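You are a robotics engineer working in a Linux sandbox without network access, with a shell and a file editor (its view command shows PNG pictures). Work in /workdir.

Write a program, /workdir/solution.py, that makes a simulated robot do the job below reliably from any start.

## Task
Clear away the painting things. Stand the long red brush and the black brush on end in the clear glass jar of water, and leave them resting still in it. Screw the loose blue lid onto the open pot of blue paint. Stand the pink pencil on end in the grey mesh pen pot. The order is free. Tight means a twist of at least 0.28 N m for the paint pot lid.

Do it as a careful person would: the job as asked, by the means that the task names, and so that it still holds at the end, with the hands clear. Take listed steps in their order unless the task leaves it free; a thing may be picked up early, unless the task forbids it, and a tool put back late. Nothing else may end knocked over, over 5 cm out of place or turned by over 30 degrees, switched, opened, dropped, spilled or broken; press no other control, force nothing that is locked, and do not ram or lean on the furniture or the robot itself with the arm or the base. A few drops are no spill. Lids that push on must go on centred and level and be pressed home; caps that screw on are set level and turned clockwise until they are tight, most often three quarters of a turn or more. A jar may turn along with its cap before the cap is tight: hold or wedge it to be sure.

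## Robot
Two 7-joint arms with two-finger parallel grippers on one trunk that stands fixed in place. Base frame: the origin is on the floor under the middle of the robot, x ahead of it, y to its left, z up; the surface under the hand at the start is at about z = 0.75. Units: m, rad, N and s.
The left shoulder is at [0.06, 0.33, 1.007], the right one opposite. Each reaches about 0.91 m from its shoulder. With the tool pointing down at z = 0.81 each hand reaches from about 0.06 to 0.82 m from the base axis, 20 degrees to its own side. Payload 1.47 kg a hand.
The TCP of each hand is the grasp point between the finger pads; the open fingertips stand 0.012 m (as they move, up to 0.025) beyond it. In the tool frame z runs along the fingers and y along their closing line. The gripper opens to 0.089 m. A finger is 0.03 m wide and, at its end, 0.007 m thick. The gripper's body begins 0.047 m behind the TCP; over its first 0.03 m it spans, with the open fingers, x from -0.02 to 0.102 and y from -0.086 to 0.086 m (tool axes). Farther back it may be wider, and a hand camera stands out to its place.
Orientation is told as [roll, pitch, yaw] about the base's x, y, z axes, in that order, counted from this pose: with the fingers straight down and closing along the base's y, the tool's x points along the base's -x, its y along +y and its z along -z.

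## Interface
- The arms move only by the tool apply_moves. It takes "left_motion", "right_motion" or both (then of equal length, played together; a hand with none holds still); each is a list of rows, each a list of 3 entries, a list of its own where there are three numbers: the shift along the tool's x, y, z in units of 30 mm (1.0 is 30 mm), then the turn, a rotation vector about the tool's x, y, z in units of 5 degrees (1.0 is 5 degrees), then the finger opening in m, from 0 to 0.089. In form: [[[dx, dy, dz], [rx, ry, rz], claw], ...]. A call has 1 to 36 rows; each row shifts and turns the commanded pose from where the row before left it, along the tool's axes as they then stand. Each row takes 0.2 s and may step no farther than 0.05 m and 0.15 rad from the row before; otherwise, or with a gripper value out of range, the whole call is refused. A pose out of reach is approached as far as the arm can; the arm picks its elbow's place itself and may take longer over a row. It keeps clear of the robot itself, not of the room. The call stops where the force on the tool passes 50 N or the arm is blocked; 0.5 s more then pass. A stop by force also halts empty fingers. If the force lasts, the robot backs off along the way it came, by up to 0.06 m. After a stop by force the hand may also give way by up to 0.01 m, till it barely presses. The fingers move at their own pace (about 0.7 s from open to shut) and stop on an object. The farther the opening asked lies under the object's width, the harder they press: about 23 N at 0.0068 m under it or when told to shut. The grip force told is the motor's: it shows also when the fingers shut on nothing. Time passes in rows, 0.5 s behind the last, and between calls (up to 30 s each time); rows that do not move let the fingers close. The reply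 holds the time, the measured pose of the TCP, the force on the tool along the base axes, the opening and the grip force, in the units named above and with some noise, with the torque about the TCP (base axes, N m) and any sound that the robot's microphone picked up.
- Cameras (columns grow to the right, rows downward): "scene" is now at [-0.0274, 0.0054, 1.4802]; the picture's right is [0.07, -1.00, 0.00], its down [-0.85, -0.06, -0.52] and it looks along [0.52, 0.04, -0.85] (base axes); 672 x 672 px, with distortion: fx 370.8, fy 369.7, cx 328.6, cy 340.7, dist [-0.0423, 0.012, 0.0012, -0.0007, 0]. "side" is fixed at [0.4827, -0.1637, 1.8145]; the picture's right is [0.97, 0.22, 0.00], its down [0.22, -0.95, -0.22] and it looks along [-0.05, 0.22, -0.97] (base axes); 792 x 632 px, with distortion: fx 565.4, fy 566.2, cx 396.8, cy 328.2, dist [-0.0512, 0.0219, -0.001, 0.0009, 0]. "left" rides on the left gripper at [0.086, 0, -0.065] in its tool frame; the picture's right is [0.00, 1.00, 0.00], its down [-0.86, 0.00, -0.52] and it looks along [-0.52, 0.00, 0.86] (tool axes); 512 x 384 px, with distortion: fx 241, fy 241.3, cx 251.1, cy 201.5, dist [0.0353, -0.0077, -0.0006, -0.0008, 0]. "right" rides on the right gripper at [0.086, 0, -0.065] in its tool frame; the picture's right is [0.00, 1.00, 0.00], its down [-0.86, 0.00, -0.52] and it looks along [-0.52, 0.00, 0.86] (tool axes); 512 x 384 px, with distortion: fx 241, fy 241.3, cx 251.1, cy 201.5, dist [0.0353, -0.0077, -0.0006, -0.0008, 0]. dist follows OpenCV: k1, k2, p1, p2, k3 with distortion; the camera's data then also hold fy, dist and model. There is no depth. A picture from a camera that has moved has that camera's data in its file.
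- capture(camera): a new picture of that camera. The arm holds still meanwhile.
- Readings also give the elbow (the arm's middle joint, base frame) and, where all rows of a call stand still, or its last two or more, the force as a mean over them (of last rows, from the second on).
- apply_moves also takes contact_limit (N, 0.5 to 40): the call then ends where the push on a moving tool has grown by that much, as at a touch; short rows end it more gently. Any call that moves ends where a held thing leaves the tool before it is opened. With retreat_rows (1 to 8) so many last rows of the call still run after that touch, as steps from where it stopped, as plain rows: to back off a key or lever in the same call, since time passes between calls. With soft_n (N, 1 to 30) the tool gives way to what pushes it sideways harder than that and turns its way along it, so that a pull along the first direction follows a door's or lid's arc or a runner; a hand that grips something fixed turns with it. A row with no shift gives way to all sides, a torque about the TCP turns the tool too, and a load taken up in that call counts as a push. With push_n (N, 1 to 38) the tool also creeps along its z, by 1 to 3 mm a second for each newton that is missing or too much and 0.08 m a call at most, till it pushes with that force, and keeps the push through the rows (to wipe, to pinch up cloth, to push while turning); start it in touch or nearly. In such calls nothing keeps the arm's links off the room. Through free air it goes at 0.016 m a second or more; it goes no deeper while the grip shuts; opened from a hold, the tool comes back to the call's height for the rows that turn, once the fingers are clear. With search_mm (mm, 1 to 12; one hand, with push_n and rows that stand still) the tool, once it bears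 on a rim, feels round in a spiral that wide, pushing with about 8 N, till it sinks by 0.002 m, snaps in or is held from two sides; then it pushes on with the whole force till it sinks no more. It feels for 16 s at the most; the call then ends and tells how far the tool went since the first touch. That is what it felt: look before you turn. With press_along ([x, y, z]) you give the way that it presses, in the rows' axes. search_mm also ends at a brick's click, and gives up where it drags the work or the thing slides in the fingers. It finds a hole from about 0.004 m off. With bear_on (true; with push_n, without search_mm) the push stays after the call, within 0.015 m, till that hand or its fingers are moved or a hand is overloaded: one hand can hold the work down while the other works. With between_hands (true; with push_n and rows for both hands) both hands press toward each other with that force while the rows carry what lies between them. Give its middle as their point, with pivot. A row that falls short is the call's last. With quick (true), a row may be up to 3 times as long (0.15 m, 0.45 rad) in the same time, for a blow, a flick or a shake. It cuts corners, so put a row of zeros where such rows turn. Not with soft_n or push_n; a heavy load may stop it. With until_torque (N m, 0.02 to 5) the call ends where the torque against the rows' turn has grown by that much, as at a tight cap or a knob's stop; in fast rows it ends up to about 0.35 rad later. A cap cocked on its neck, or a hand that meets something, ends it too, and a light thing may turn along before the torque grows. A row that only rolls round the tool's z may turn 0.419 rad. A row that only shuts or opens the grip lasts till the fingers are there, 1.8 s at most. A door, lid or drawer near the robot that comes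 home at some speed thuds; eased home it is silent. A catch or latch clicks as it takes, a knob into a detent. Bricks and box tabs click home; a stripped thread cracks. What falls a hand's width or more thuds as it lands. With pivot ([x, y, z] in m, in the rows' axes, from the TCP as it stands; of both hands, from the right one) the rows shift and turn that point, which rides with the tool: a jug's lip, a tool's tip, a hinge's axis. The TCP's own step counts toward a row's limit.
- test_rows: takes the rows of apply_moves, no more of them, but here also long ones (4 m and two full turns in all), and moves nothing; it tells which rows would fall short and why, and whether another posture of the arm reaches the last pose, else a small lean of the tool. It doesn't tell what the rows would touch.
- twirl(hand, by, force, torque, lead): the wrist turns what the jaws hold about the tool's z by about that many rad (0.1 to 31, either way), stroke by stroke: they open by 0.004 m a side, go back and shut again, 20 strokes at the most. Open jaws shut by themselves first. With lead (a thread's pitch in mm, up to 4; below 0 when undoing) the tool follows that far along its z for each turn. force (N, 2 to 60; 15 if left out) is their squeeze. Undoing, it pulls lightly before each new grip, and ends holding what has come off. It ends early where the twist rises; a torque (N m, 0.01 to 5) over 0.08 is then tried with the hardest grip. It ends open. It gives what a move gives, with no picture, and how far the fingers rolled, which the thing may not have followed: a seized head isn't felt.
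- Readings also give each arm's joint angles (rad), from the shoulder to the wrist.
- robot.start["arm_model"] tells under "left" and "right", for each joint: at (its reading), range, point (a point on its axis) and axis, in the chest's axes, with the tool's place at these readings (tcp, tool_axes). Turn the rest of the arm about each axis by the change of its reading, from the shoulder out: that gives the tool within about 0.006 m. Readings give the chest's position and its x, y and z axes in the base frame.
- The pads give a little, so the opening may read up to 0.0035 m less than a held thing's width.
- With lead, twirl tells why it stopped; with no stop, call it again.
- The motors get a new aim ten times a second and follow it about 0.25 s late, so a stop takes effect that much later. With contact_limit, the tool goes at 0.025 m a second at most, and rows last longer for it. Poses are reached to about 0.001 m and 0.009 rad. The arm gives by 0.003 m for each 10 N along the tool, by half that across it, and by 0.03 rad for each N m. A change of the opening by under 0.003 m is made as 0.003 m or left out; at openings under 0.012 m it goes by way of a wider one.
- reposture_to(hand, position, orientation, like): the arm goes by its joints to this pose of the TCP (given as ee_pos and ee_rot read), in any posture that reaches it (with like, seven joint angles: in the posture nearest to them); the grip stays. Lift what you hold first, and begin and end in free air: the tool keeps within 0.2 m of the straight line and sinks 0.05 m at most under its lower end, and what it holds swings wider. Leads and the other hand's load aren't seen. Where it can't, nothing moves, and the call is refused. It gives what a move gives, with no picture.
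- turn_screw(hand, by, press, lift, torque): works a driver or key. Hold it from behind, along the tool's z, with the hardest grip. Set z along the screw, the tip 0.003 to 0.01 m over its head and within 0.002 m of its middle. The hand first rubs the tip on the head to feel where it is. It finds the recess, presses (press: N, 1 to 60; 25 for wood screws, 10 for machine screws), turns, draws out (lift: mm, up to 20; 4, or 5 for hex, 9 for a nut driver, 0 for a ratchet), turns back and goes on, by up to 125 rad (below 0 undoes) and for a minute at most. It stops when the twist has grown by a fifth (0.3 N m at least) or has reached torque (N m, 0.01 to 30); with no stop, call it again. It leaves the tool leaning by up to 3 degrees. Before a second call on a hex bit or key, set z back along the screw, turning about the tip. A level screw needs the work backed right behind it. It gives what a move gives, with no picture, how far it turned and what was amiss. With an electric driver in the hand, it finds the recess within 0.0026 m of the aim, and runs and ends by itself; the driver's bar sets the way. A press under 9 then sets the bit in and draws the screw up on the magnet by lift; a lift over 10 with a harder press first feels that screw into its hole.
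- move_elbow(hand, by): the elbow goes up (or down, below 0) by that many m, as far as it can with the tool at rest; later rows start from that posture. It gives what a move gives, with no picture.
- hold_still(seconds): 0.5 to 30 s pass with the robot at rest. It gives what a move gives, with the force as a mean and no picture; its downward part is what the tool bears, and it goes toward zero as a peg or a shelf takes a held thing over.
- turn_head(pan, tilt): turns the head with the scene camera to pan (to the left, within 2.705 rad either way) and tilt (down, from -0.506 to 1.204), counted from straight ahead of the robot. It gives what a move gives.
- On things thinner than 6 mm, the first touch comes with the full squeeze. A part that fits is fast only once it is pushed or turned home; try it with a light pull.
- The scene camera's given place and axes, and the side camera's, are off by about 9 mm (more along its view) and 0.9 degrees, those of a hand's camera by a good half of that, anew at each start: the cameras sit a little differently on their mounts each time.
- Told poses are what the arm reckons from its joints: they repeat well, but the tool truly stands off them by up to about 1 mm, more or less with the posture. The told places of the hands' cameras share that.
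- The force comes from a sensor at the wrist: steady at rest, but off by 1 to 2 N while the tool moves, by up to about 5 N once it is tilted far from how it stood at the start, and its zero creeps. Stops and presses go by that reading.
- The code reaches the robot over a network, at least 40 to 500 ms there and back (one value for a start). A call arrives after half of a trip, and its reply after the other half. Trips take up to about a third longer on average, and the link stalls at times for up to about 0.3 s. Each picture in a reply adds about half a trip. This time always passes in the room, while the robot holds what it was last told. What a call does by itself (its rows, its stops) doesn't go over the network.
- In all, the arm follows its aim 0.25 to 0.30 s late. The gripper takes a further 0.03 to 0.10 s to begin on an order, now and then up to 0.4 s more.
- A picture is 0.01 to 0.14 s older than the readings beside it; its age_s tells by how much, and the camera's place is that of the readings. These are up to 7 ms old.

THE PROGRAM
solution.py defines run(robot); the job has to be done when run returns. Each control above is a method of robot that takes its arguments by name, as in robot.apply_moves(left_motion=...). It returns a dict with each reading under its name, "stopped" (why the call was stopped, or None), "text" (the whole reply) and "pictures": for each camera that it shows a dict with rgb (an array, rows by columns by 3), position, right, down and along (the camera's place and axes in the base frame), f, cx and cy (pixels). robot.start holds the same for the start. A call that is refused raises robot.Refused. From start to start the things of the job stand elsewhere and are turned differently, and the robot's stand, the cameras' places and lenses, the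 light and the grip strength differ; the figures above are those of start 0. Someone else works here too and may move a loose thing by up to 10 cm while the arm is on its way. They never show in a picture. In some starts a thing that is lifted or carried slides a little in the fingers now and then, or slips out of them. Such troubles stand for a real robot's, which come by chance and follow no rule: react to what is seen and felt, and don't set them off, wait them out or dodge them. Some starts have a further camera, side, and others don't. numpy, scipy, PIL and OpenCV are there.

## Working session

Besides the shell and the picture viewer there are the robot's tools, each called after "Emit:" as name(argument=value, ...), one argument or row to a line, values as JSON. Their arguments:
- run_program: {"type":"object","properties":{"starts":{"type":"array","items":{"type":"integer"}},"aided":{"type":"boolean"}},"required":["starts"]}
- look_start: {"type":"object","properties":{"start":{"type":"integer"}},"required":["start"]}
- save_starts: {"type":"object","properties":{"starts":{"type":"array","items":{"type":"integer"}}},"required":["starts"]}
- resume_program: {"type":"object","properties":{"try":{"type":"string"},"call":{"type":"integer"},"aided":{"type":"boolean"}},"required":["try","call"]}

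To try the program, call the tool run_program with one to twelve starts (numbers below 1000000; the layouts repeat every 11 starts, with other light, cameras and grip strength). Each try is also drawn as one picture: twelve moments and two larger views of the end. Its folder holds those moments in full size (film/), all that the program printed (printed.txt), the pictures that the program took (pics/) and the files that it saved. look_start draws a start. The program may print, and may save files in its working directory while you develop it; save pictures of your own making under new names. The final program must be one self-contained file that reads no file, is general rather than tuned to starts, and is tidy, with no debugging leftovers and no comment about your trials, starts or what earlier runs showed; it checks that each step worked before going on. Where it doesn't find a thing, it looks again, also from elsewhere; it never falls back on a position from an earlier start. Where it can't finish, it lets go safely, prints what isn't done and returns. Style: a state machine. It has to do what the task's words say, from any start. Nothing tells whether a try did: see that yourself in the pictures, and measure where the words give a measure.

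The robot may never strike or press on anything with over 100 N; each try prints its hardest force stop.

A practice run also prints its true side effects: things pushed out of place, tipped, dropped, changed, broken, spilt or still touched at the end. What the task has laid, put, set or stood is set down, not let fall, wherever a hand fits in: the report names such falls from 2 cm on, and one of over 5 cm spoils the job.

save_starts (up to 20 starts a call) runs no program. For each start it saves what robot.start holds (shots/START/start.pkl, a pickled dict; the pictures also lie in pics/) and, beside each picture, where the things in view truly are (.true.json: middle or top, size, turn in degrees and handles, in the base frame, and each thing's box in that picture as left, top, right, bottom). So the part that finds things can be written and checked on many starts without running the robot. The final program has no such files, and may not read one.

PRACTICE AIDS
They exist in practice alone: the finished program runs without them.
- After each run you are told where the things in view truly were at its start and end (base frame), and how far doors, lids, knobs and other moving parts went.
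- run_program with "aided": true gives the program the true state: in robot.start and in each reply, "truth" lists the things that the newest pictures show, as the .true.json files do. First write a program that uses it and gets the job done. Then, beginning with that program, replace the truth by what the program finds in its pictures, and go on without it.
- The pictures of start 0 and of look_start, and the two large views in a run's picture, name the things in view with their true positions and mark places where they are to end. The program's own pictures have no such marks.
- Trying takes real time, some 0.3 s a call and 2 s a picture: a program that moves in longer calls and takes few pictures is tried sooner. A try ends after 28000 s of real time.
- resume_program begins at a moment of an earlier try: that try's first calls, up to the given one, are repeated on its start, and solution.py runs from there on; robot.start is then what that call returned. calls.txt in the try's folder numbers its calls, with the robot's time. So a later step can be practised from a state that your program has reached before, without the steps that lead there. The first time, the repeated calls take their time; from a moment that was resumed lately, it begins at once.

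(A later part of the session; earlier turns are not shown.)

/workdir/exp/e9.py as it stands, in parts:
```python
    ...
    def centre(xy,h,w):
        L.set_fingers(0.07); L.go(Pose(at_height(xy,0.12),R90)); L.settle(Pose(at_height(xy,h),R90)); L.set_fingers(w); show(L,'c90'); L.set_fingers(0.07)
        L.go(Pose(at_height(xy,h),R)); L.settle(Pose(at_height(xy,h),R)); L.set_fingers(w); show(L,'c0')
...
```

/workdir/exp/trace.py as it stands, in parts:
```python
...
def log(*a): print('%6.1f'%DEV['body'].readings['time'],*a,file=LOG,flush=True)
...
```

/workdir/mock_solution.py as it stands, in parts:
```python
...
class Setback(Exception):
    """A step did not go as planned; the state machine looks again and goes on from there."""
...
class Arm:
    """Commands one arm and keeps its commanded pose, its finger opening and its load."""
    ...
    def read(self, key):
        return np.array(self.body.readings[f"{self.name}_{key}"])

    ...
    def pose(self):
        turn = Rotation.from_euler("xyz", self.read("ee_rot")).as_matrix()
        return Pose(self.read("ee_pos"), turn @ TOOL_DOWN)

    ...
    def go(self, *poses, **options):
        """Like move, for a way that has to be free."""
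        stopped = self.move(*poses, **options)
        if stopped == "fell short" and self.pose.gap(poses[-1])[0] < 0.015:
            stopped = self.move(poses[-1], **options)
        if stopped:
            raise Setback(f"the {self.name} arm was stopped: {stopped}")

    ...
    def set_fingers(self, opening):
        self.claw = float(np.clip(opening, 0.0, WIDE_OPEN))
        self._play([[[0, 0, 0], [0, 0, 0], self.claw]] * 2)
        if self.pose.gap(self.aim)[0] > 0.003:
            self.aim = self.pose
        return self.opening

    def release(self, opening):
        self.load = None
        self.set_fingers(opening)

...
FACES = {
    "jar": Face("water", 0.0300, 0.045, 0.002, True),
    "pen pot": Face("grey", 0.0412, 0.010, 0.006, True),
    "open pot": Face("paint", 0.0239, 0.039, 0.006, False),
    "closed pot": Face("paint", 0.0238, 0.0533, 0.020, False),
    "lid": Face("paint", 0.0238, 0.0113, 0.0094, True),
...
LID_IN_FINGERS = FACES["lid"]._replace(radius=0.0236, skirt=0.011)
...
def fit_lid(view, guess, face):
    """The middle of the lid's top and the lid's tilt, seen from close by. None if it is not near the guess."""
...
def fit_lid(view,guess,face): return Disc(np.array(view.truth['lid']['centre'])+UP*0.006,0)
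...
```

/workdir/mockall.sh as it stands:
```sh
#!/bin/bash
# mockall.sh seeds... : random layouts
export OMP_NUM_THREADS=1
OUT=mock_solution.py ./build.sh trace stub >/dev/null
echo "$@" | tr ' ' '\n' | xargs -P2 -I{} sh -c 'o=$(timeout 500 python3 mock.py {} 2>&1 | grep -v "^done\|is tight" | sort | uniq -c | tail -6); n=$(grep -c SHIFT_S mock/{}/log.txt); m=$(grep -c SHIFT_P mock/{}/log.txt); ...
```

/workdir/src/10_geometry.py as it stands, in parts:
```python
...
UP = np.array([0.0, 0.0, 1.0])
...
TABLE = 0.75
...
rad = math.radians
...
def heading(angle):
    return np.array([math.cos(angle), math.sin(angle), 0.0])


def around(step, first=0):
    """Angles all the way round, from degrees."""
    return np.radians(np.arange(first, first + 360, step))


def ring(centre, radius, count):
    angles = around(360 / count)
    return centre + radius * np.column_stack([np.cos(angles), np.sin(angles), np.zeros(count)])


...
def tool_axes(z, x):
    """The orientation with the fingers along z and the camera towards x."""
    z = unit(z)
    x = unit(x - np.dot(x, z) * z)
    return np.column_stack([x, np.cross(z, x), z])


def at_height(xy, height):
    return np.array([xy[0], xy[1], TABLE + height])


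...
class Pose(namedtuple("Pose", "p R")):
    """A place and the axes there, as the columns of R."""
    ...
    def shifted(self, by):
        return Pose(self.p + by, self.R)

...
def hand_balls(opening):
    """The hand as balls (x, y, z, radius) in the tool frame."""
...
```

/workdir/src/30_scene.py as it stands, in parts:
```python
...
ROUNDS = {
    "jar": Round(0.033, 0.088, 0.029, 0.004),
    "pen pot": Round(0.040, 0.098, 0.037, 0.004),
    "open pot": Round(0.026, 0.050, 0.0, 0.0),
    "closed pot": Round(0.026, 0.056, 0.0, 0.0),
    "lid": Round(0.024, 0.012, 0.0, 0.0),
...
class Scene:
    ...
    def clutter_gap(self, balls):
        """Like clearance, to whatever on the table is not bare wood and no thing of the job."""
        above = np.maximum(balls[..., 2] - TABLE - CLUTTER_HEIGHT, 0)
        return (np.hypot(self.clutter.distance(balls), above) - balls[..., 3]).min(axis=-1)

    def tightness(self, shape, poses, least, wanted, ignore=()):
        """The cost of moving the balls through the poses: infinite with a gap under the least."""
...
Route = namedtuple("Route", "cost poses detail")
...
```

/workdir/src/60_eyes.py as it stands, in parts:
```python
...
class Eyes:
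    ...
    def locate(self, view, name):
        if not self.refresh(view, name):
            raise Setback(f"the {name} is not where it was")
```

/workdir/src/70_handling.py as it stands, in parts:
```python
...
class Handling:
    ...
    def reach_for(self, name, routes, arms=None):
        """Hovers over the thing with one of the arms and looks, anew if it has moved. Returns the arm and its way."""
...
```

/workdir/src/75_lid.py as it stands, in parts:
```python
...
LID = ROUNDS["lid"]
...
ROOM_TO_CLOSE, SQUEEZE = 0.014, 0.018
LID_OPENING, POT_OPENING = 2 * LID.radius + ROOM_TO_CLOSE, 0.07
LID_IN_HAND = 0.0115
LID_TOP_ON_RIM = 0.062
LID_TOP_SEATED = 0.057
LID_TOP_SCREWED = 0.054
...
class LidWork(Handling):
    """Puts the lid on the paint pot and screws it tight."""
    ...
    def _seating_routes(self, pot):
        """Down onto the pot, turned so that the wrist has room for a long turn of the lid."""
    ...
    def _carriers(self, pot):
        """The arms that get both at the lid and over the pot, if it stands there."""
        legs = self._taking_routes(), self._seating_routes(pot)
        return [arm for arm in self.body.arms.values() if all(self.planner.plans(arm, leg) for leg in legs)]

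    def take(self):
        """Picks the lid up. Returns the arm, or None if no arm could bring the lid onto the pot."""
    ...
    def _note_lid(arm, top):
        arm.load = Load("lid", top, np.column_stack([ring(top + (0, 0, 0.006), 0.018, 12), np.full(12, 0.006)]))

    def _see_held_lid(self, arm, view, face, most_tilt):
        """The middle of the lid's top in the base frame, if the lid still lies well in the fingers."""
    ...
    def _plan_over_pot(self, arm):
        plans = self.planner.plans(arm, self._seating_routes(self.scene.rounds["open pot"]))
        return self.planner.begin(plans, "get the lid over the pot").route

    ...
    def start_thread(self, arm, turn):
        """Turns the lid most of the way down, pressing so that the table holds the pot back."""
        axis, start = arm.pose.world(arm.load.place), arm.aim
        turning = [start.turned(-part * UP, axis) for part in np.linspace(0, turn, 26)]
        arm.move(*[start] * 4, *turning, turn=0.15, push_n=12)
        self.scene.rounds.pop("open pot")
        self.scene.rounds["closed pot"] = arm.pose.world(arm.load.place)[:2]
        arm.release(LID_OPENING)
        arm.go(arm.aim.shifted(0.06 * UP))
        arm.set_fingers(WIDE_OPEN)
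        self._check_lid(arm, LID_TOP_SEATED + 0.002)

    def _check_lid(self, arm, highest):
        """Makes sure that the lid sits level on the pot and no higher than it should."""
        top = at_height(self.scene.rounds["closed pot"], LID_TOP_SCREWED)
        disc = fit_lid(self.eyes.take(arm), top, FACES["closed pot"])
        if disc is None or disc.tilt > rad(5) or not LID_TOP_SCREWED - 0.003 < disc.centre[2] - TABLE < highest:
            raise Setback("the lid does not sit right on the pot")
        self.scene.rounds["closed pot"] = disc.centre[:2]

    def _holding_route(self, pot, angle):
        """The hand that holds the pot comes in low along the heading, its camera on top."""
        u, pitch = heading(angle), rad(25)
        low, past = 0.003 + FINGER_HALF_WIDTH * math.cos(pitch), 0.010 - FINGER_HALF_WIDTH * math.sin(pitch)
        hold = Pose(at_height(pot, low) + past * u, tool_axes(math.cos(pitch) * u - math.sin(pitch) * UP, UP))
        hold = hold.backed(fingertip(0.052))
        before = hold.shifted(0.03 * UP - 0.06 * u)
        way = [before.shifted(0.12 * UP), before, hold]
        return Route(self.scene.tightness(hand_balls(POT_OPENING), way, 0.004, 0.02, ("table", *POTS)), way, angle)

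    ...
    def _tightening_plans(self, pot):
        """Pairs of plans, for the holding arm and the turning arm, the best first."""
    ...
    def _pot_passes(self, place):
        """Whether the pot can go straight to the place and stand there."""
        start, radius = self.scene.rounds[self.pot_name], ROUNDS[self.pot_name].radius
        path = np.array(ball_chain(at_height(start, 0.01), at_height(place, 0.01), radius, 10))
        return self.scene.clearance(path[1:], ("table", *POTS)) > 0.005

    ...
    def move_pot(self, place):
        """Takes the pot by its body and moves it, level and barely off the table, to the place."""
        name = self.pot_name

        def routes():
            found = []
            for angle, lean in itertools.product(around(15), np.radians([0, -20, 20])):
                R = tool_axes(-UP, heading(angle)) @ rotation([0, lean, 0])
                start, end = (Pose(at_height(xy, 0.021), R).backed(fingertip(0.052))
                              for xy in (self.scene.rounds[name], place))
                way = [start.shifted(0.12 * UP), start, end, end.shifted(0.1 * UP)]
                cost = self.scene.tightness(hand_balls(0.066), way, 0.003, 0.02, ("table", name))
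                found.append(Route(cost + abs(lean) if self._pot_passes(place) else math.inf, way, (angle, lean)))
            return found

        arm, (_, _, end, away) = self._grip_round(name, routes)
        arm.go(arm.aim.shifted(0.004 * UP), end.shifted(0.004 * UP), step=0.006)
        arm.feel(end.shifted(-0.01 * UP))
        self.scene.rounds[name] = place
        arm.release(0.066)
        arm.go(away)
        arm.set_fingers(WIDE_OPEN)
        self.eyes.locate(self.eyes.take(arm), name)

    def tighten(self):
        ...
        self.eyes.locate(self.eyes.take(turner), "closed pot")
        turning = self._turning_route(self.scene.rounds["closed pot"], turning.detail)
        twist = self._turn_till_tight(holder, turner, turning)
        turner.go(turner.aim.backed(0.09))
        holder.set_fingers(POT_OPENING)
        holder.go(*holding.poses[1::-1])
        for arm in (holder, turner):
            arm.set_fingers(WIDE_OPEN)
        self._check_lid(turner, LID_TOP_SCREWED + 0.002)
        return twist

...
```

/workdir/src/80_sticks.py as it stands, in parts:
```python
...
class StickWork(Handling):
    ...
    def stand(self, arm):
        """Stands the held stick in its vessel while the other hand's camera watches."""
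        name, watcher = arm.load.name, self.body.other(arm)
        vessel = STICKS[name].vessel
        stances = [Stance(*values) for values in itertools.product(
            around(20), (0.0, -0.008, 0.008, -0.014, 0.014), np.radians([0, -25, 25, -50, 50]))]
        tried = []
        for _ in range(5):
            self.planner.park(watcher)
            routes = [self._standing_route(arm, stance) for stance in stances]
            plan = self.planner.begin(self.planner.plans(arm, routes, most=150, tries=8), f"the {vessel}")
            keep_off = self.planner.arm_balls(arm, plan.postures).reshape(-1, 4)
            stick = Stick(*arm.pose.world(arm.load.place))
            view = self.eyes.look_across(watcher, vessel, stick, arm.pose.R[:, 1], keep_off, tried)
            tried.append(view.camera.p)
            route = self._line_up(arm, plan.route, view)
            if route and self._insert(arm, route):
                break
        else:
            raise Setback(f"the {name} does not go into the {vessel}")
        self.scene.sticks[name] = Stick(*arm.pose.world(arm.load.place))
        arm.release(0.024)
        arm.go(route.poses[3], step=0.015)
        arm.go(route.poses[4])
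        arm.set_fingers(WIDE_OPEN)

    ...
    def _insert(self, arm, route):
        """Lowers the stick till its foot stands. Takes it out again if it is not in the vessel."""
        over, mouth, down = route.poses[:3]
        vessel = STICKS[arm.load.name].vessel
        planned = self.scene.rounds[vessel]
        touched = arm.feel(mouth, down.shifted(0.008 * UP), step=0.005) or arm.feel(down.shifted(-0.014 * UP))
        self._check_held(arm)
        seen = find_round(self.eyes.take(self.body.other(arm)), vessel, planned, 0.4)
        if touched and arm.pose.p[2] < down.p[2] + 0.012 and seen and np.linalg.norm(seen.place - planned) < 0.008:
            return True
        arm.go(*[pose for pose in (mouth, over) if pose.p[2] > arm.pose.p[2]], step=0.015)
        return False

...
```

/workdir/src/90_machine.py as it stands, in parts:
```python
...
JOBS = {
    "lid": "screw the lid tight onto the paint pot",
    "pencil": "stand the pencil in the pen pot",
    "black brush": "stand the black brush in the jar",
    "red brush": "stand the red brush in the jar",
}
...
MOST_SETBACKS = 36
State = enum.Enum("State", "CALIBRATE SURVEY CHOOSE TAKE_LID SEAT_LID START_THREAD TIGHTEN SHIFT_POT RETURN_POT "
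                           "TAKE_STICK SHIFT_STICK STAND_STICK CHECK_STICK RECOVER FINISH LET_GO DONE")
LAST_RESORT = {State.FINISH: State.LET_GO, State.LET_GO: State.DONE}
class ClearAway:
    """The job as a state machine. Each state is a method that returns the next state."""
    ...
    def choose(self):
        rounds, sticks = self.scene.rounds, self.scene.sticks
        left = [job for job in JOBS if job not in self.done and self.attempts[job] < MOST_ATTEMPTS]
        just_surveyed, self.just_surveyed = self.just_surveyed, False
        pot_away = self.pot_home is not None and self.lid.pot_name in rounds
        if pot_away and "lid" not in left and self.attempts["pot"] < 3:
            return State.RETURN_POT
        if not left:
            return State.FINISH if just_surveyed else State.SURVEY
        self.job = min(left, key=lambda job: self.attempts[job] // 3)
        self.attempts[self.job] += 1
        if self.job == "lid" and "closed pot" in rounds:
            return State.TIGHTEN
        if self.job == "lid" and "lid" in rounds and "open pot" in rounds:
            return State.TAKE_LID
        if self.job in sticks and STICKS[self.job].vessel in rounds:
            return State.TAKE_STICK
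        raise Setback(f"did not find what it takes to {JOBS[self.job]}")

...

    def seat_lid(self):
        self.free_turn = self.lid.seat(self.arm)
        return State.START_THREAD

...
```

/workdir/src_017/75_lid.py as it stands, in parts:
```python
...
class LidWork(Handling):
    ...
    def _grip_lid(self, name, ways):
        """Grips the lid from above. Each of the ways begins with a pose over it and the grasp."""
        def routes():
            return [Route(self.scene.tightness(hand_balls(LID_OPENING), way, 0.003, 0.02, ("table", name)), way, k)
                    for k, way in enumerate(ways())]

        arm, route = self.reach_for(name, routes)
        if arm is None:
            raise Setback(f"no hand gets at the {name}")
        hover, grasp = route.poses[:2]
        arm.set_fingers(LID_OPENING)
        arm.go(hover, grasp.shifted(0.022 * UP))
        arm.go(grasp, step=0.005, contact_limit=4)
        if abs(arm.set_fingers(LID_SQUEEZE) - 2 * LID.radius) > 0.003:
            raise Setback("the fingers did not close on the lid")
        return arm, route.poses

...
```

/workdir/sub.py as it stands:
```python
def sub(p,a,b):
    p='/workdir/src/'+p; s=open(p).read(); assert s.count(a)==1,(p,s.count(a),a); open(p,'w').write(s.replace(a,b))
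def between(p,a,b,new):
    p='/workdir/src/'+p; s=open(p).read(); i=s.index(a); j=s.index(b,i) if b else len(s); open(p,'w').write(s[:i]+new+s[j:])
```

```bash
cd /workdir && for s in 14 47; do awk '/STAND_STICK red/{f=1} f' mock/$s/log.txt | cut -c1-200 | head -16; grep -m1 scene mock/$s/log.txt; done; awk '/SHIFT_STICK/{f=1} f' mock/7/log.txt | cut -c1-200 | head -22
```

```text
 203.4 STAND_STICK red brush call 169 cpu 8
 207.9    plan the jar left n 17 rank 0 cost 2.19 route 1.63 [ 0.6981 -0.014   0.4363]
 210.0    plan look at the jar right n 2 rank 0 cost 3.67 route 3.28 
 210.0    view 38 right look_across call 175
 210.0        refresh jar True jar [0. 0.]
 217.0    view 39 right _insert call 180
 223.7    plan the jar left n 17 rank 0 cost 2.04 route 1.63 [ 0.6981 -0.014   0.4363]
 225.7    plan look at the jar right n 2 rank 0 cost 4.92 route 4.70 
 225.7    view 40 right look_across call 187
 225.7        refresh jar True jar [0. 0.]
 232.7    view 41 right _insert call 192
 238.1    plan the jar left n 16 rank 0 cost 2.03 route 1.63 [ 0.6981 -0.014   0.4363]
 240.1    plan look at the jar right n 10 rank 0 cost 5.51 route 5.12 
 240.1    view 42 right look_across call 198
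 240.1        refresh jar True jar [0. 0.]
 247.1    view 43 right _insert call 203
  42.6    scene jar [0.583 0.193] pen pot [ 0.526 -0.302] open pot [0.55  0.104] lid [0.45 0.2 ] | pencil [ 0.651 -0.076] black brush [ 0.467 -0.212] red brush [0.593 0.325]
 207.8 STAND_STICK red brush call 177 cpu 8
 212.3    plan the jar left n 18 rank 0 cost 2.26 route 1.63 [ 0.6981 -0.014   0.4363]
 214.5    plan look at the jar right n 2 rank 0 cost 3.86 route 3.28 
 214.5    view 38 right look_across call 183
 214.5        refresh jar True jar [0. 0.]
 221.5    view 39 right _insert call 188
 227.1    plan the jar left n 18 rank 0 cost 2.13 route 1.63 [ 0.6981 -0.014   0.4363]
 229.1    plan look at the jar right n 6 rank 0 cost 4.97 route 4.70 
 229.1    view 40 right look_across call 194
 229.1        refresh jar True jar [0. 0.]
 236.1    view 41 right _insert call 199
 241.5    plan the jar left n 18 rank 0 cost 2.13 route 1.63 [ 0.6981 -0.014   0.4363]
 244.0    plan look at the jar right n 6 rank 0 cost 6.14 route 5.12 
 244.0    view 42 right look_across call 205
 244.0        refresh jar True jar [0. 0.]
 251.0    view 43 right _insert call 210
  42.6    scene jar [0.634 0.189] pen pot [ 0.409 -0.342] open pot [0.641 0.04 ] lid [0.45 0.2 ] | pencil [ 0.582 -0.001] black brush [ 0.576 -0.356] red brush [0.559 0.403]
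 122.3 SHIFT_STICK pencil call 110 cpu 4
 129.7    plan reach the pencil right n 5 rank 0 cost 4.74 route 3.11 [0.05   1.     0.2094 0.1047]
 129.7    view 23 right reach_for call 114
 129.7        refresh pencil True pencil [0. 0. 0.]
 140.0    plan lay the pencil down right n 20 rank 0 cost 1.52 route 1.25 
 140.0    view 24 right lay_down call 123
 140.0        refresh None False
 148.9 SURVEY pencil call 127 cpu 5
 152.8    view 25 left look_down call 130
 154.5    view 26 left look_down call 132
 158.1    view 27 right look_down call 135
 159.7    view 28 right look_down call 137
 159.7    scene jar [ 0.606 -0.08 ] pen pot [ 0.467 -0.342] closed pot [0.595 0.041] | pencil [ 0.518 -0.158] black brush [ 0.648 -0.244] red brush [0.539 0.418]
 159.7 CHOOSE pencil call 137 cpu 5
 159.7 TAKE_STICK pencil call 137 cpu 5
 161.2    plan reach the pencil right n 8 rank 0 cost 0.24 route 0.00 [0.132 1.    0.    0.   ]
 161.2    view 29 right reach_for call 140
 161.2        refresh pencil True pencil [0. 0. 0.]
 168.2 STAND_STICK pencil call 145 cpu 5
 174.0    plan the pen pot right n 111 rank 0 cost 1.12 route 0.82 [4.8869 0.     0.    ]
 176.3    plan look at the pen pot left n 5 rank 0 cost 3.21 route 2.62 
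 176.3    view 30 left look_across call 150
```

```bash
cd /workdir && python3 - <<'EOF'
from sub import *
sub('80_sticks.py','''        if touched and arm.pose.p[2] < down.p[2] + 0.012 and seen and np.linalg.norm(seen.place - planned) < 0.008:
''','''        moved = seen and np.linalg.norm(seen.place - planned) > 0.008
        if touched and arm.pose.p[2] < down.p[2] + 0.012 and not moved:
''')
sub('80_sticks.py','''            if route and self._insert(arm, route):
                break
''','''            if route and self._insert(arm, route):
                break
            stances = [stance for stance in stances if stance.azimuth != plan.route.detail.azimuth]
''')
EOF
(SPREAD=0.08 GAP=0.02 ./mockall.sh $(seq 100 139) > v/o1.txt 2>&1 ); cut -c1-300 v/o1.txt | grep -v '^[0-9]*:  1 seed.*shifts 0/0'
```

```text
100:  1 seed 100 cpu 14 over edge 0/196 min 0.07 y 0.31 z 0.37; shifts 0/1 
104:  1 NOT DONE: stand the pencil in the pen pot; 9 SHIFT_STICK: no hand gets at the pencil; 1 seed 104 cpu 14 over edge 0/131 min 0.05 y 0.30 z 0.29; shifts 9/0 
105:  1 seed 105 cpu 11 over edge 0/229 min 0.08 y 0.33 z 0.37; shifts 1/0 
108:  1 seed 108 cpu 12 over edge 0/180 min 0.08 y 0.31 z 0.29; shifts 1/0 
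115:  1 seed 115 cpu 13 over edge 0/180 min 0.05 y 0.47 z 0.37; shifts 1/0 
116:  1 seed 116 cpu 12 over edge 0/218 min 0.12 y 0.32 z 0.37; shifts 1/0 
127:  1 seed 127 cpu 14 over edge 0/176 min 0.08 y 0.34 z 0.31; shifts 1/0 
130:  1 seed 130 cpu 12 over edge 0/254 min 0.09 y 0.39 z 0.37; shifts 1/0 
128:  1 seed 128 cpu 61 over edge 0/203 min 0.08 y 0.42 z 0.37; shifts 0/1 
132:  1 seed 132 cpu 53 over edge 0/162 min 0.13 y 0.39 z 0.29; shifts 1/1 
133:  1 seed 133 cpu 30 over edge 0/181 min 0.10 y 0.42 z 0.29; shifts 0/1 
135:  1 seed 135 cpu 12 over edge 0/227 min 0.13 y 0.42 z 0.36; shifts 1/0 
134:  1 seed 134 cpu 38 over edge 0/187 min 0.08 y 0.45 z 0.34; shifts 1/1 
138:  1 seed 138 cpu 12 over edge 0/191 min 0.06 y 0.33 z 0.35; shifts 0/1 
```

```bash
cd /workdir && tail -1 mock/104/log.txt; wc -l v/o1.txt; cat src/75_lid.py | sed -n 1,125p
```

```text
 344.1 {'lid': [[0.55, 0.2]], 'pen pot': [[0.55, -0.15]], 'pencil': [[0.82, -0.03], [0.74, 0.1]], 'red brush': [[0.6, 0.41], [0.66, 0.19]], 'black brush': [[0.65, -0.32], [0.62, -0.14]], 'pot': [[0.47, 0.22]], 'jar': [[0.67, 0.07]]}
40 v/o1.txt
# ------------------------------------------------------------------------------ the lid

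LID = ROUNDS["lid"]
POTS = ("open pot", "closed pot")
ROOM_TO_CLOSE, SQUEEZE = 0.014, 0.018
LID_OPENING, POT_OPENING = 2 * LID.radius + ROOM_TO_CLOSE, 0.07
LID_IN_HAND = 0.0115
LID_TOP_ON_RIM = 0.062
LID_TOP_SEATED = 0.057
LID_TOP_SCREWED = 0.054
MOST_TURN = rad(450)
TIGHT_AIM = 0.45
TIGHT_ENOUGH = 0.39
Stroke = namedtuple("Stroke", "heading first last")


class LidWork(Handling):
    """Puts the lid on the paint pot and screws it tight."""

    def _grip_round(self, name, routes, arms=None):
        """Grips the round thing from above. Each of the routes begins with a pose over it and the grasp."""
        arm, route = self.reach_for(name, routes, arms)
        if arm is None:
            raise Setback(f"no hand gets at the {name}")
        (hover, grasp), kind = route.poses[:2], ROUNDS[name]
        arm.set_fingers(2 * kind.radius + ROOM_TO_CLOSE)
        arm.go(hover, grasp.shifted((kind.height + 0.01) * UP))
        arm.go(grasp, step=0.005, contact_limit=4)
        if abs(arm.set_fingers(2 * kind.radius - SQUEEZE) - 2 * kind.radius + 0.0005) > 0.0035:
            raise Setback(f"the fingers did not close on the {name}")
        return arm, route.poses

    def _taking_routes(self):
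        place, routes = at_height(self.scene.rounds["lid"], LID.height + LID_IN_HAND), []
        for angle in around(15):
            grasp = Pose(place, tool_axes(-UP, heading(angle)))
            way = [grasp.shifted(0.1 * UP), grasp]
            cost = self.scene.tightness(hand_balls(LID_OPENING), way, 0.003, 0.02, ("table", "lid"))
            routes.append(Route(cost, way, angle))
        return routes

    def _seating_routes(self, pot):
        """Down onto the pot, turned so that the wrist has room for a long turn of the lid."""
        place, routes = at_height(pot, LID_TOP_SCREWED + LID_IN_HAND), []
        for angle, turn in itertools.product(around(10), np.radians([200, 100, 40])):
            seated = Pose(place, tool_axes(-UP, heading(angle)))
            way = [seated.shifted(0.085 * UP)] + [seated.turned(-part * UP, place) for part in np.linspace(0, turn, 5)]
            cost = self.scene.tightness(hand_balls(LID_OPENING), way, 0.003, 0.015, POTS)
            routes.append(Route(cost - turn, way, turn))
        return routes

    def _carriers(self, pot):
        """The arms that get both at the lid and over the pot, if it stands there."""
        legs = self._taking_routes(), self._seating_routes(pot)
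        return [arm for arm in self.body.arms.values() if all(self.planner.plans(arm, leg) for leg in legs)]

    def take(self):
        """Picks the lid up. Returns the arm, or None if no arm could bring the lid onto the pot."""
        arms = self._carriers(self.scene.rounds["open pot"])
        if not arms:
            return None
        arm, (hover, _) = self._grip_round("lid", self._taking_routes, arms)
        self._note_lid(arm, arm.pose.local(at_height(self.scene.rounds.pop("lid"), LID.height)))
        arm.go(hover)
        return arm

    @staticmethod
    def _note_lid(arm, top):
        arm.load = Load("lid", top, np.column_stack([ring(top + (0, 0, 0.006), 0.018, 12), np.full(12, 0.006)]))

    def _see_held_lid(self, arm, view, face, most_tilt):
        """The middle of the lid's top in the base frame, if the lid still lies well in the fingers."""
        disc = fit_lid(view, arm.pose.world(arm.load.place), face) if arm.holds() else None
        if disc is None:
            raise Setback("the lid is no longer in the hand")
        top = arm.pose.local(disc.centre)
        self._note_lid(arm, top)
        if disc.tilt > most_tilt or abs(top[0]) > 0.008 or abs(top[2] - LID_IN_HAND) > 0.006:
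            raise Setback("the lid has slid in the fingers")
        return disc.centre

    def seat(self, arm):
        """Sets the lid level onto the pot's neck. Returns how far the wrist may turn from there."""
        route, nudge, misses = self._plan_over_pot(arm), np.zeros(3), 0
        for _ in range(10):
            hover, view = route.poses[0], self.eyes.take(arm)
            top = self._see_held_lid(arm, view, LID_IN_FINGERS, rad(4))
            self.eyes.locate(view, "open pot")
            over_rim = at_height(self.scene.rounds["open pot"], LID_TOP_ON_RIM + 0.005)
            if np.linalg.norm((over_rim - top)[:2]) > 0.015:
                route = self._plan_over_pot(arm)
                continue
            arm.settle(Pose(arm.pose.p + over_rim + nudge - top, hover.R))
            bearing = arm.touch_down(0.018, force=3.0)
            if bearing is not None:
                if self._is_seated(arm):
                    return route.detail
                # A lid that is off centre bears on the rim with the side to which it has to go.
                nudge += 0.0011 * unit((bearing - arm.pose.R @ arm.load.place) * (1, 1, 0))
                misses += 1
                if misses > 3:
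                    arm.move(arm.aim, arm.aim, arm.aim, push_n=8, search_mm=4)
                    if self._is_seated(arm):
                        return route.detail
            arm.go(Pose(at_height(arm.pose.p, hover.p[2] - TABLE), hover.R))
        raise Setback("the lid does not go onto the pot")

    def _plan_over_pot(self, arm):
        plans = self.planner.plans(arm, self._seating_routes(self.scene.rounds["open pot"]))
        return self.planner.begin(plans, "get the lid over the pot").route

    def _is_seated(self, arm):
        height = self._see_held_lid(arm, self.eyes.take(arm), LID_IN_FINGERS_ON_POT, rad(8))[2] - TABLE
        return LID_TOP_SCREWED - 0.002 < height < (LID_TOP_ON_RIM + LID_TOP_SEATED) / 2

    def start_thread(self, arm, turn):
        """Turns the lid most of the way down, pressing so that the table holds the pot back."""
        axis, start = arm.pose.world(arm.load.place), arm.aim
        turning = [start.turned(-part * UP, axis) for part in np.linspace(0, turn, 26)]
        arm.move(*[start] * 4, *turning, turn=0.15, push_n=12)
        self.scene.rounds.pop("open pot")
        self.scene.rounds["closed pot"] = arm.pose.world(arm.load.place)[:2]
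        arm.release(LID_OPENING)
        arm.go(arm.aim.shifted(0.06 * UP))
        arm.set_fingers(WIDE_OPEN)
```

```bash
cd /workdir && python3 - <<'EOF'
from sub import *
between('75_lid.py','    def _grip_round','    def _seating_routes','''    @staticmethod
    def _grip_round(arm, name, hover, grasp):
        kind = ROUNDS[name]
        arm.set_fingers(2 * kind.radius + ROOM_TO_CLOSE)
        arm.go(hover, grasp.shifted((kind.height + 0.01) * UP))
        arm.go(grasp, step=0.005, contact_limit=4)
        if abs(arm.set_fingers(2 * kind.radius - SQUEEZE) - 2 * kind.radius + 0.0005) > 0.0035:
            raise Setback(f"the fingers did not close on the {name}")

    def _taking_routes(self, name, top):
        """Down onto the lid, whose top is at that height."""
        place, routes = at_height(self.scene.rounds[name], top + LID_IN_HAND), []
        for angle in around(15):
            grasp = Pose(place, tool_axes(-UP, heading(angle)))
            way = [grasp.shifted(0.1 * UP), grasp]
            cost = self.scene.tightness(hand_balls(LID_OPENING), way, 0.003, 0.02, ("table", name))
            routes.append(Route(cost, way, angle))
        return routes

''')
sub('75_lid.py',"legs = self._taking_routes(), self._seating_routes(pot)",'legs = self._taking_routes("lid", LID.height), self._seating_routes(pot)')
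between('75_lid.py','    def take(self):','    @staticmethod\n    def _note_lid','''    def take(self):
        """Picks the lid up. Returns the arm, or None if no arm could bring the lid onto the pot."""
        arms = self._carriers(self.scene.rounds["open pot"])
        if not arms:
            return None
        arm, route = self.reach_for("lid", lambda: self._taking_routes("lid", LID.height), arms)
        if arm is None:
            raise Setback("no hand gets at the lid")
        self._lift_lid(arm, *route.poses)
        del self.scene.rounds["lid"]
        return arm

    def take_off_if_askew(self):
        """Looks how the lid lies on the pot. Returns the arm that has taken it off again, or None if it sits well."""
        arm, route = self.reach_for("closed pot", lambda: self._taking_routes("closed pot", LID_TOP_ON_RIM))
        disc = arm and self._see_lid_on_pot(arm)
        if disc is None or self._sits(disc, LID_TOP_OFF_RIM):
            return None
        hover, grasp = route.poses
        self._lift_lid(arm, hover, Pose(disc.centre + LID_IN_HAND * UP, grasp.R))
        self.scene.rounds["open pot"] = self.scene.rounds.pop("closed pot")
        return arm

    def _lift_lid(self, arm, hover, grasp):
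        self._grip_round(arm, "lid", hover, grasp)
        self._note_lid(arm, np.array([0.0, 0.0, LID_IN_HAND]))
        arm.go(hover)

''')
sub('75_lid.py',"< height < (LID_TOP_ON_RIM + LID_TOP_SEATED) / 2","< height < LID_TOP_OFF_RIM")
sub('75_lid.py',"LID_TOP_SEATED = 0.057\n","LID_TOP_OFF_RIM = 0.0595\n")
between('75_lid.py','    def _check_lid(','    def _holding_route','''    def _see_lid_on_pot(self, arm):
        top = at_height(self.scene.rounds["closed pot"], LID_TOP_SCREWED)
        return fit_lid(self.eyes.take(arm), top, FACES["closed pot"])

    @staticmethod
    def _sits(disc, highest):
        """Whether the lid is level and no higher on the pot than it should be."""
        return disc.tilt < rad(5) and LID_TOP_SCREWED - 0.004 < disc.centre[2] - TABLE < highest

    def _check_lid(self, arm, highest):
        disc = self._see_lid_on_pot(arm)
        if disc is None or not self._sits(disc, highest):
            raise Setback("the lid does not sit right on the pot")
        self.scene.rounds["closed pot"] = disc.centre[:2]

''')
sub('75_lid.py',"self._check_lid(arm, LID_TOP_SEATED + 0.002)","self._check_lid(arm, LID_TOP_OFF_RIM)")
sub('75_lid.py',"self._check_lid(turner, LID_TOP_SCREWED + 0.002)","self._check_lid(turner, LID_TOP_SCREWED + 0.003)")
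sub('75_lid.py','''        arm, (_, _, end, away) = self._grip_round(name, routes)
''','''        arm, route = self.reach_for(name, routes)
        if arm is None:
            raise Setback("no hand gets at the paint pot")
        hover, start, end, away = route.poses
        self._grip_round(arm, name, hover, start)
''')
sub('90_machine.py','''State = enum.Enum("State", "CALIBRATE SURVEY CHOOSE TAKE_LID SEAT_LID START_THREAD TIGHTEN SHIFT_POT RETURN_POT "
                           "TAKE_STICK SHIFT_STICK STAND_STICK CHECK_STICK RECOVER FINISH LET_GO DONE")''','''State = enum.Enum("State", """
    CALIBRATE SURVEY CHOOSE
    TAKE_LID INSPECT_LID SEAT_LID START_THREAD TIGHTEN SHIFT_POT RETURN_POT
    TAKE_STICK SHIFT_STICK STAND_STICK CHECK_STICK
    RECOVER FINISH LET_GO DONE""")''')
sub('90_machine.py','''            return State.TIGHTEN
        if self.job == "lid" and "lid"''','''            return State.INSPECT_LID
        if self.job == "lid" and "lid"''')
sub('90_machine.py','''    def seat_lid(self):''','''    def inspect_lid(self):
        self.arm = self.lid.take_off_if_askew()
        return State.SEAT_LID if self.arm else State.TIGHTEN

    def seat_lid(self):''')
EOF
grep -n "LID_TOP_SEATED" src/*.py
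cat >> exp/trace.py <<'EOF'
_wa=Arm.wrench_about
def wa(self,point):
    r=_wa(self,point)
    if DEV['state']=='tighten': DEV.setdefault('tw',[]).append(r[1,2])
    return r
Arm.wrench_about=wa
_tt=LidWork._turn_till_tight
def tt(self,*a):
    DEV['tw']=[]
    try: return _tt(self,*a)
    finally: log('       twist',len(DEV['tw'])//2,'turner',np.round(DEV['tw'][::2][-12:],2),'holder',np.round(DEV['tw'][1::2][-12:],2))
LidWork._turn_till_tight=tt
EOF
cat > exp/inject.py <<'EOF'
# ---- dev: own fault injection; the fault is chosen by the layout (the right hand's start is the same, so by a counter file)
import os
FAULTS=['drop0','off3','off6','off12','shiftopen','shiftclosed']
k=len(os.listdir('/tmp/inj')) if os.path.isdir('/tmp/inj') else 0
for j in ('pencil','black brush','red brush'): JOBS.pop(j)
ONCE=set()
def once(x):
    if x in ONCE: return False
    ONCE.add(x); return True
def fault(): return FAULTS[DEV['pick']%len(FAULTS)]
_seat=LidWork.seat
def seat(self,arm):
    f=fault()
    if f[:3] in('dro','off') and once('seat'):
        route=self._plan_over_pot(arm); view=self.eyes.take(arm); top=self._see_held_lid(arm,view,LID_IN_FINGERS,rad(9)); self.eyes.locate(view,'open pot')
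        off,h=(0.001,0.12) if f=='drop0' else (int(f[3:])*1e-3,0.075)
        arm.go(Pose(arm.pose.p+at_height(self.scene.rounds['open pot'],h)+off*heading(1.0)-top,route.poses[0].R))
        arm.release(LID_OPENING); raise Setback('injected '+f)
    return _seat(self,arm)
LidWork.seat=seat
_lt=LidWork.take
def lt(self): return None if fault()=='shiftopen' and once('take') else _lt(self)
LidWork.take=lt
_ti=LidWork.tighten
def ti(self): return None if fault()=='shiftclosed' and once('ti') else _ti(self)
LidWork.tighten=ti
_rp=LidWork.roomy_place
def rp(self):
    pot=self.scene.rounds[self.pot_name]
    for place in ring(at_height(pot,0),0.06,12):
        if self._pot_passes(place) and self.scene.clutter_gap(np.append(place,.026)[None])>0 and self._tightening_plans(place): return place[:2]
LidWork.roomy_place=rp
_gr=LidWork._grip_round
def gr(arm,name,hover,grasp): _gr(arm,name,hover,grasp); log('       gripped',name,arm.opening,'lean %.0f'%np.degrees(np.arccos(-grasp.R[2,2])),arm.read('contact_force'))
LidWork._grip_round=staticmethod(gr)
_sv=ClearAway.survey
def sv(self):
    r=_sv(self)
    if 'pick' not in DEV:
        pots=[(.642,.085),(.555,-.061),(.435,-.009),(.68,.031),(.462,.041),(.529,-.029),(.375,.041),(.392,.093),(.483,.069),(.639,.13),(.689,.089)]
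        DEV['pick']=int(np.linalg.norm(np.array(pots)-self.scene.rounds['open pot'],axis=1).argmin()); print('fault',fault()); log('fault',fault())
    return r
ClearAway.survey=sv
EOF
sed -i '/^import os$/d;/^k=len/d' exp/inject.py; ./mockall.sh 2 30 | cut -c1-200; ./build.sh trace inject
```

```text
30:  1 seed 30 cpu 14 over edge 0/173 min 0.12 y 0.32 z 0.37; shifts 0/1 
2:  1 seed 2 cpu 34 over edge 0/170 min 0.12 y 0.41 z 0.37; shifts 1/1 
2146 solution.py
```

```bash
cd /workdir; ls; cat build.sh; cat exp/inject.py; wc -l src/*.py
```

```text
__pycache__
build.sh
cam.py
corr.pkl
data.py
dev.py
exp
mk.sh
mock
mock.py
mock_solution.py
mockall.sh
mont.py
pics
runs
shots
show.py
solution.py
src
src_017
start0
sub.py
sumry.sh
tools_truth.py
v
#!/bin/bash
# ./build.sh [exp modules...]   (OUT=file to build elsewhere)
out=${OUT:-solution.py}
f="src/*.py"; for e in "$@"; do f="$f exp/$e.py"; done
first=1; for p in $f; do [ $first = 1 ] || printf '\n\n'; first=0; cat $p; done > $out
python3 -c "compile(open('$out').read(),'$out','exec')" && wc -l $out
# ---- dev: own fault injection; the fault is chosen by the layout (the right hand's start is the same, so by a counter file)
FAULTS=['drop0','off3','off6','off12','shiftopen','shiftclosed']
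for j in ('pencil','black brush','red brush'): JOBS.pop(j)
ONCE=set()
def once(x):
    if x in ONCE: return False
    ONCE.add(x); return True
def fault(): return FAULTS[DEV['pick']%len(FAULTS)]
_seat=LidWork.seat
def seat(self,arm):
    f=fault()
    if f[:3] in('dro','off') and once('seat'):
        route=self._plan_over_pot(arm); view=self.eyes.take(arm); top=self._see_held_lid(arm,view,LID_IN_FINGERS,rad(9)); self.eyes.locate(view,'open pot')
        off,h=(0.001,0.12) if f=='drop0' else (int(f[3:])*1e-3,0.075)
        arm.go(Pose(arm.pose.p+at_height(self.scene.rounds['open pot'],h)+off*heading(1.0)-top,route.poses[0].R))
        arm.release(LID_OPENING); raise Setback('injected '+f)
    return _seat(self,arm)
LidWork.seat=seat
_lt=LidWork.take
def lt(self): return None if fault()=='shiftopen' and once('take') else _lt(self)
LidWork.take=lt
_ti=LidWork.tighten
def ti(self): return None if fault()=='shiftclosed' and once('ti') else _ti(self)
LidWork.tighten=ti
_rp=LidWork.roomy_place
def rp(self):
    pot=self.scene.rounds[self.pot_name]
    for place in ring(at_height(pot,0),0.06,12):
        if self._pot_passes(place) and self.scene.clutter_gap(np.append(place,.026)[None])>0 and self._tightening_plans(place): return place[:2]
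LidWork.roomy_place=rp
_gr=LidWork._grip_round
def gr(arm,name,hover,grasp): _gr(arm,name,hover,grasp); log('       gripped',name,arm.opening,'lean %.0f'%np.degrees(np.arccos(-grasp.R[2,2])),arm.read('contact_force'))
LidWork._grip_round=staticmethod(gr)
_sv=ClearAway.survey
def sv(self):
    r=_sv(self)
    if 'pick' not in DEV:
        pots=[(.642,.085),(.555,-.061),(.435,-.009),(.68,.031),(.462,.041),(.529,-.029),(.375,.041),(.392,.093),(.483,.069),(.639,.13),(.689,.089)]
        DEV['pick']=int(np.linalg.norm(np.array(pots)-self.scene.rounds['open pot'],axis=1).argmin()); print('fault',fault()); log('fault',fault())
    return r
ClearAway.survey=sv
  213 src/10_geometry.py
  167 src/20_robot.py
  250 src/30_scene.py
  126 src/40_view.py
  179 src/50_finding.py
  147 src/55_stickfinding.py
   68 src/57_reading.py
  116 src/60_eyes.py
   82 src/70_handling.py
  302 src/75_lid.py
  161 src/80_sticks.py
  163 src/90_machine.py
 1974 total
```

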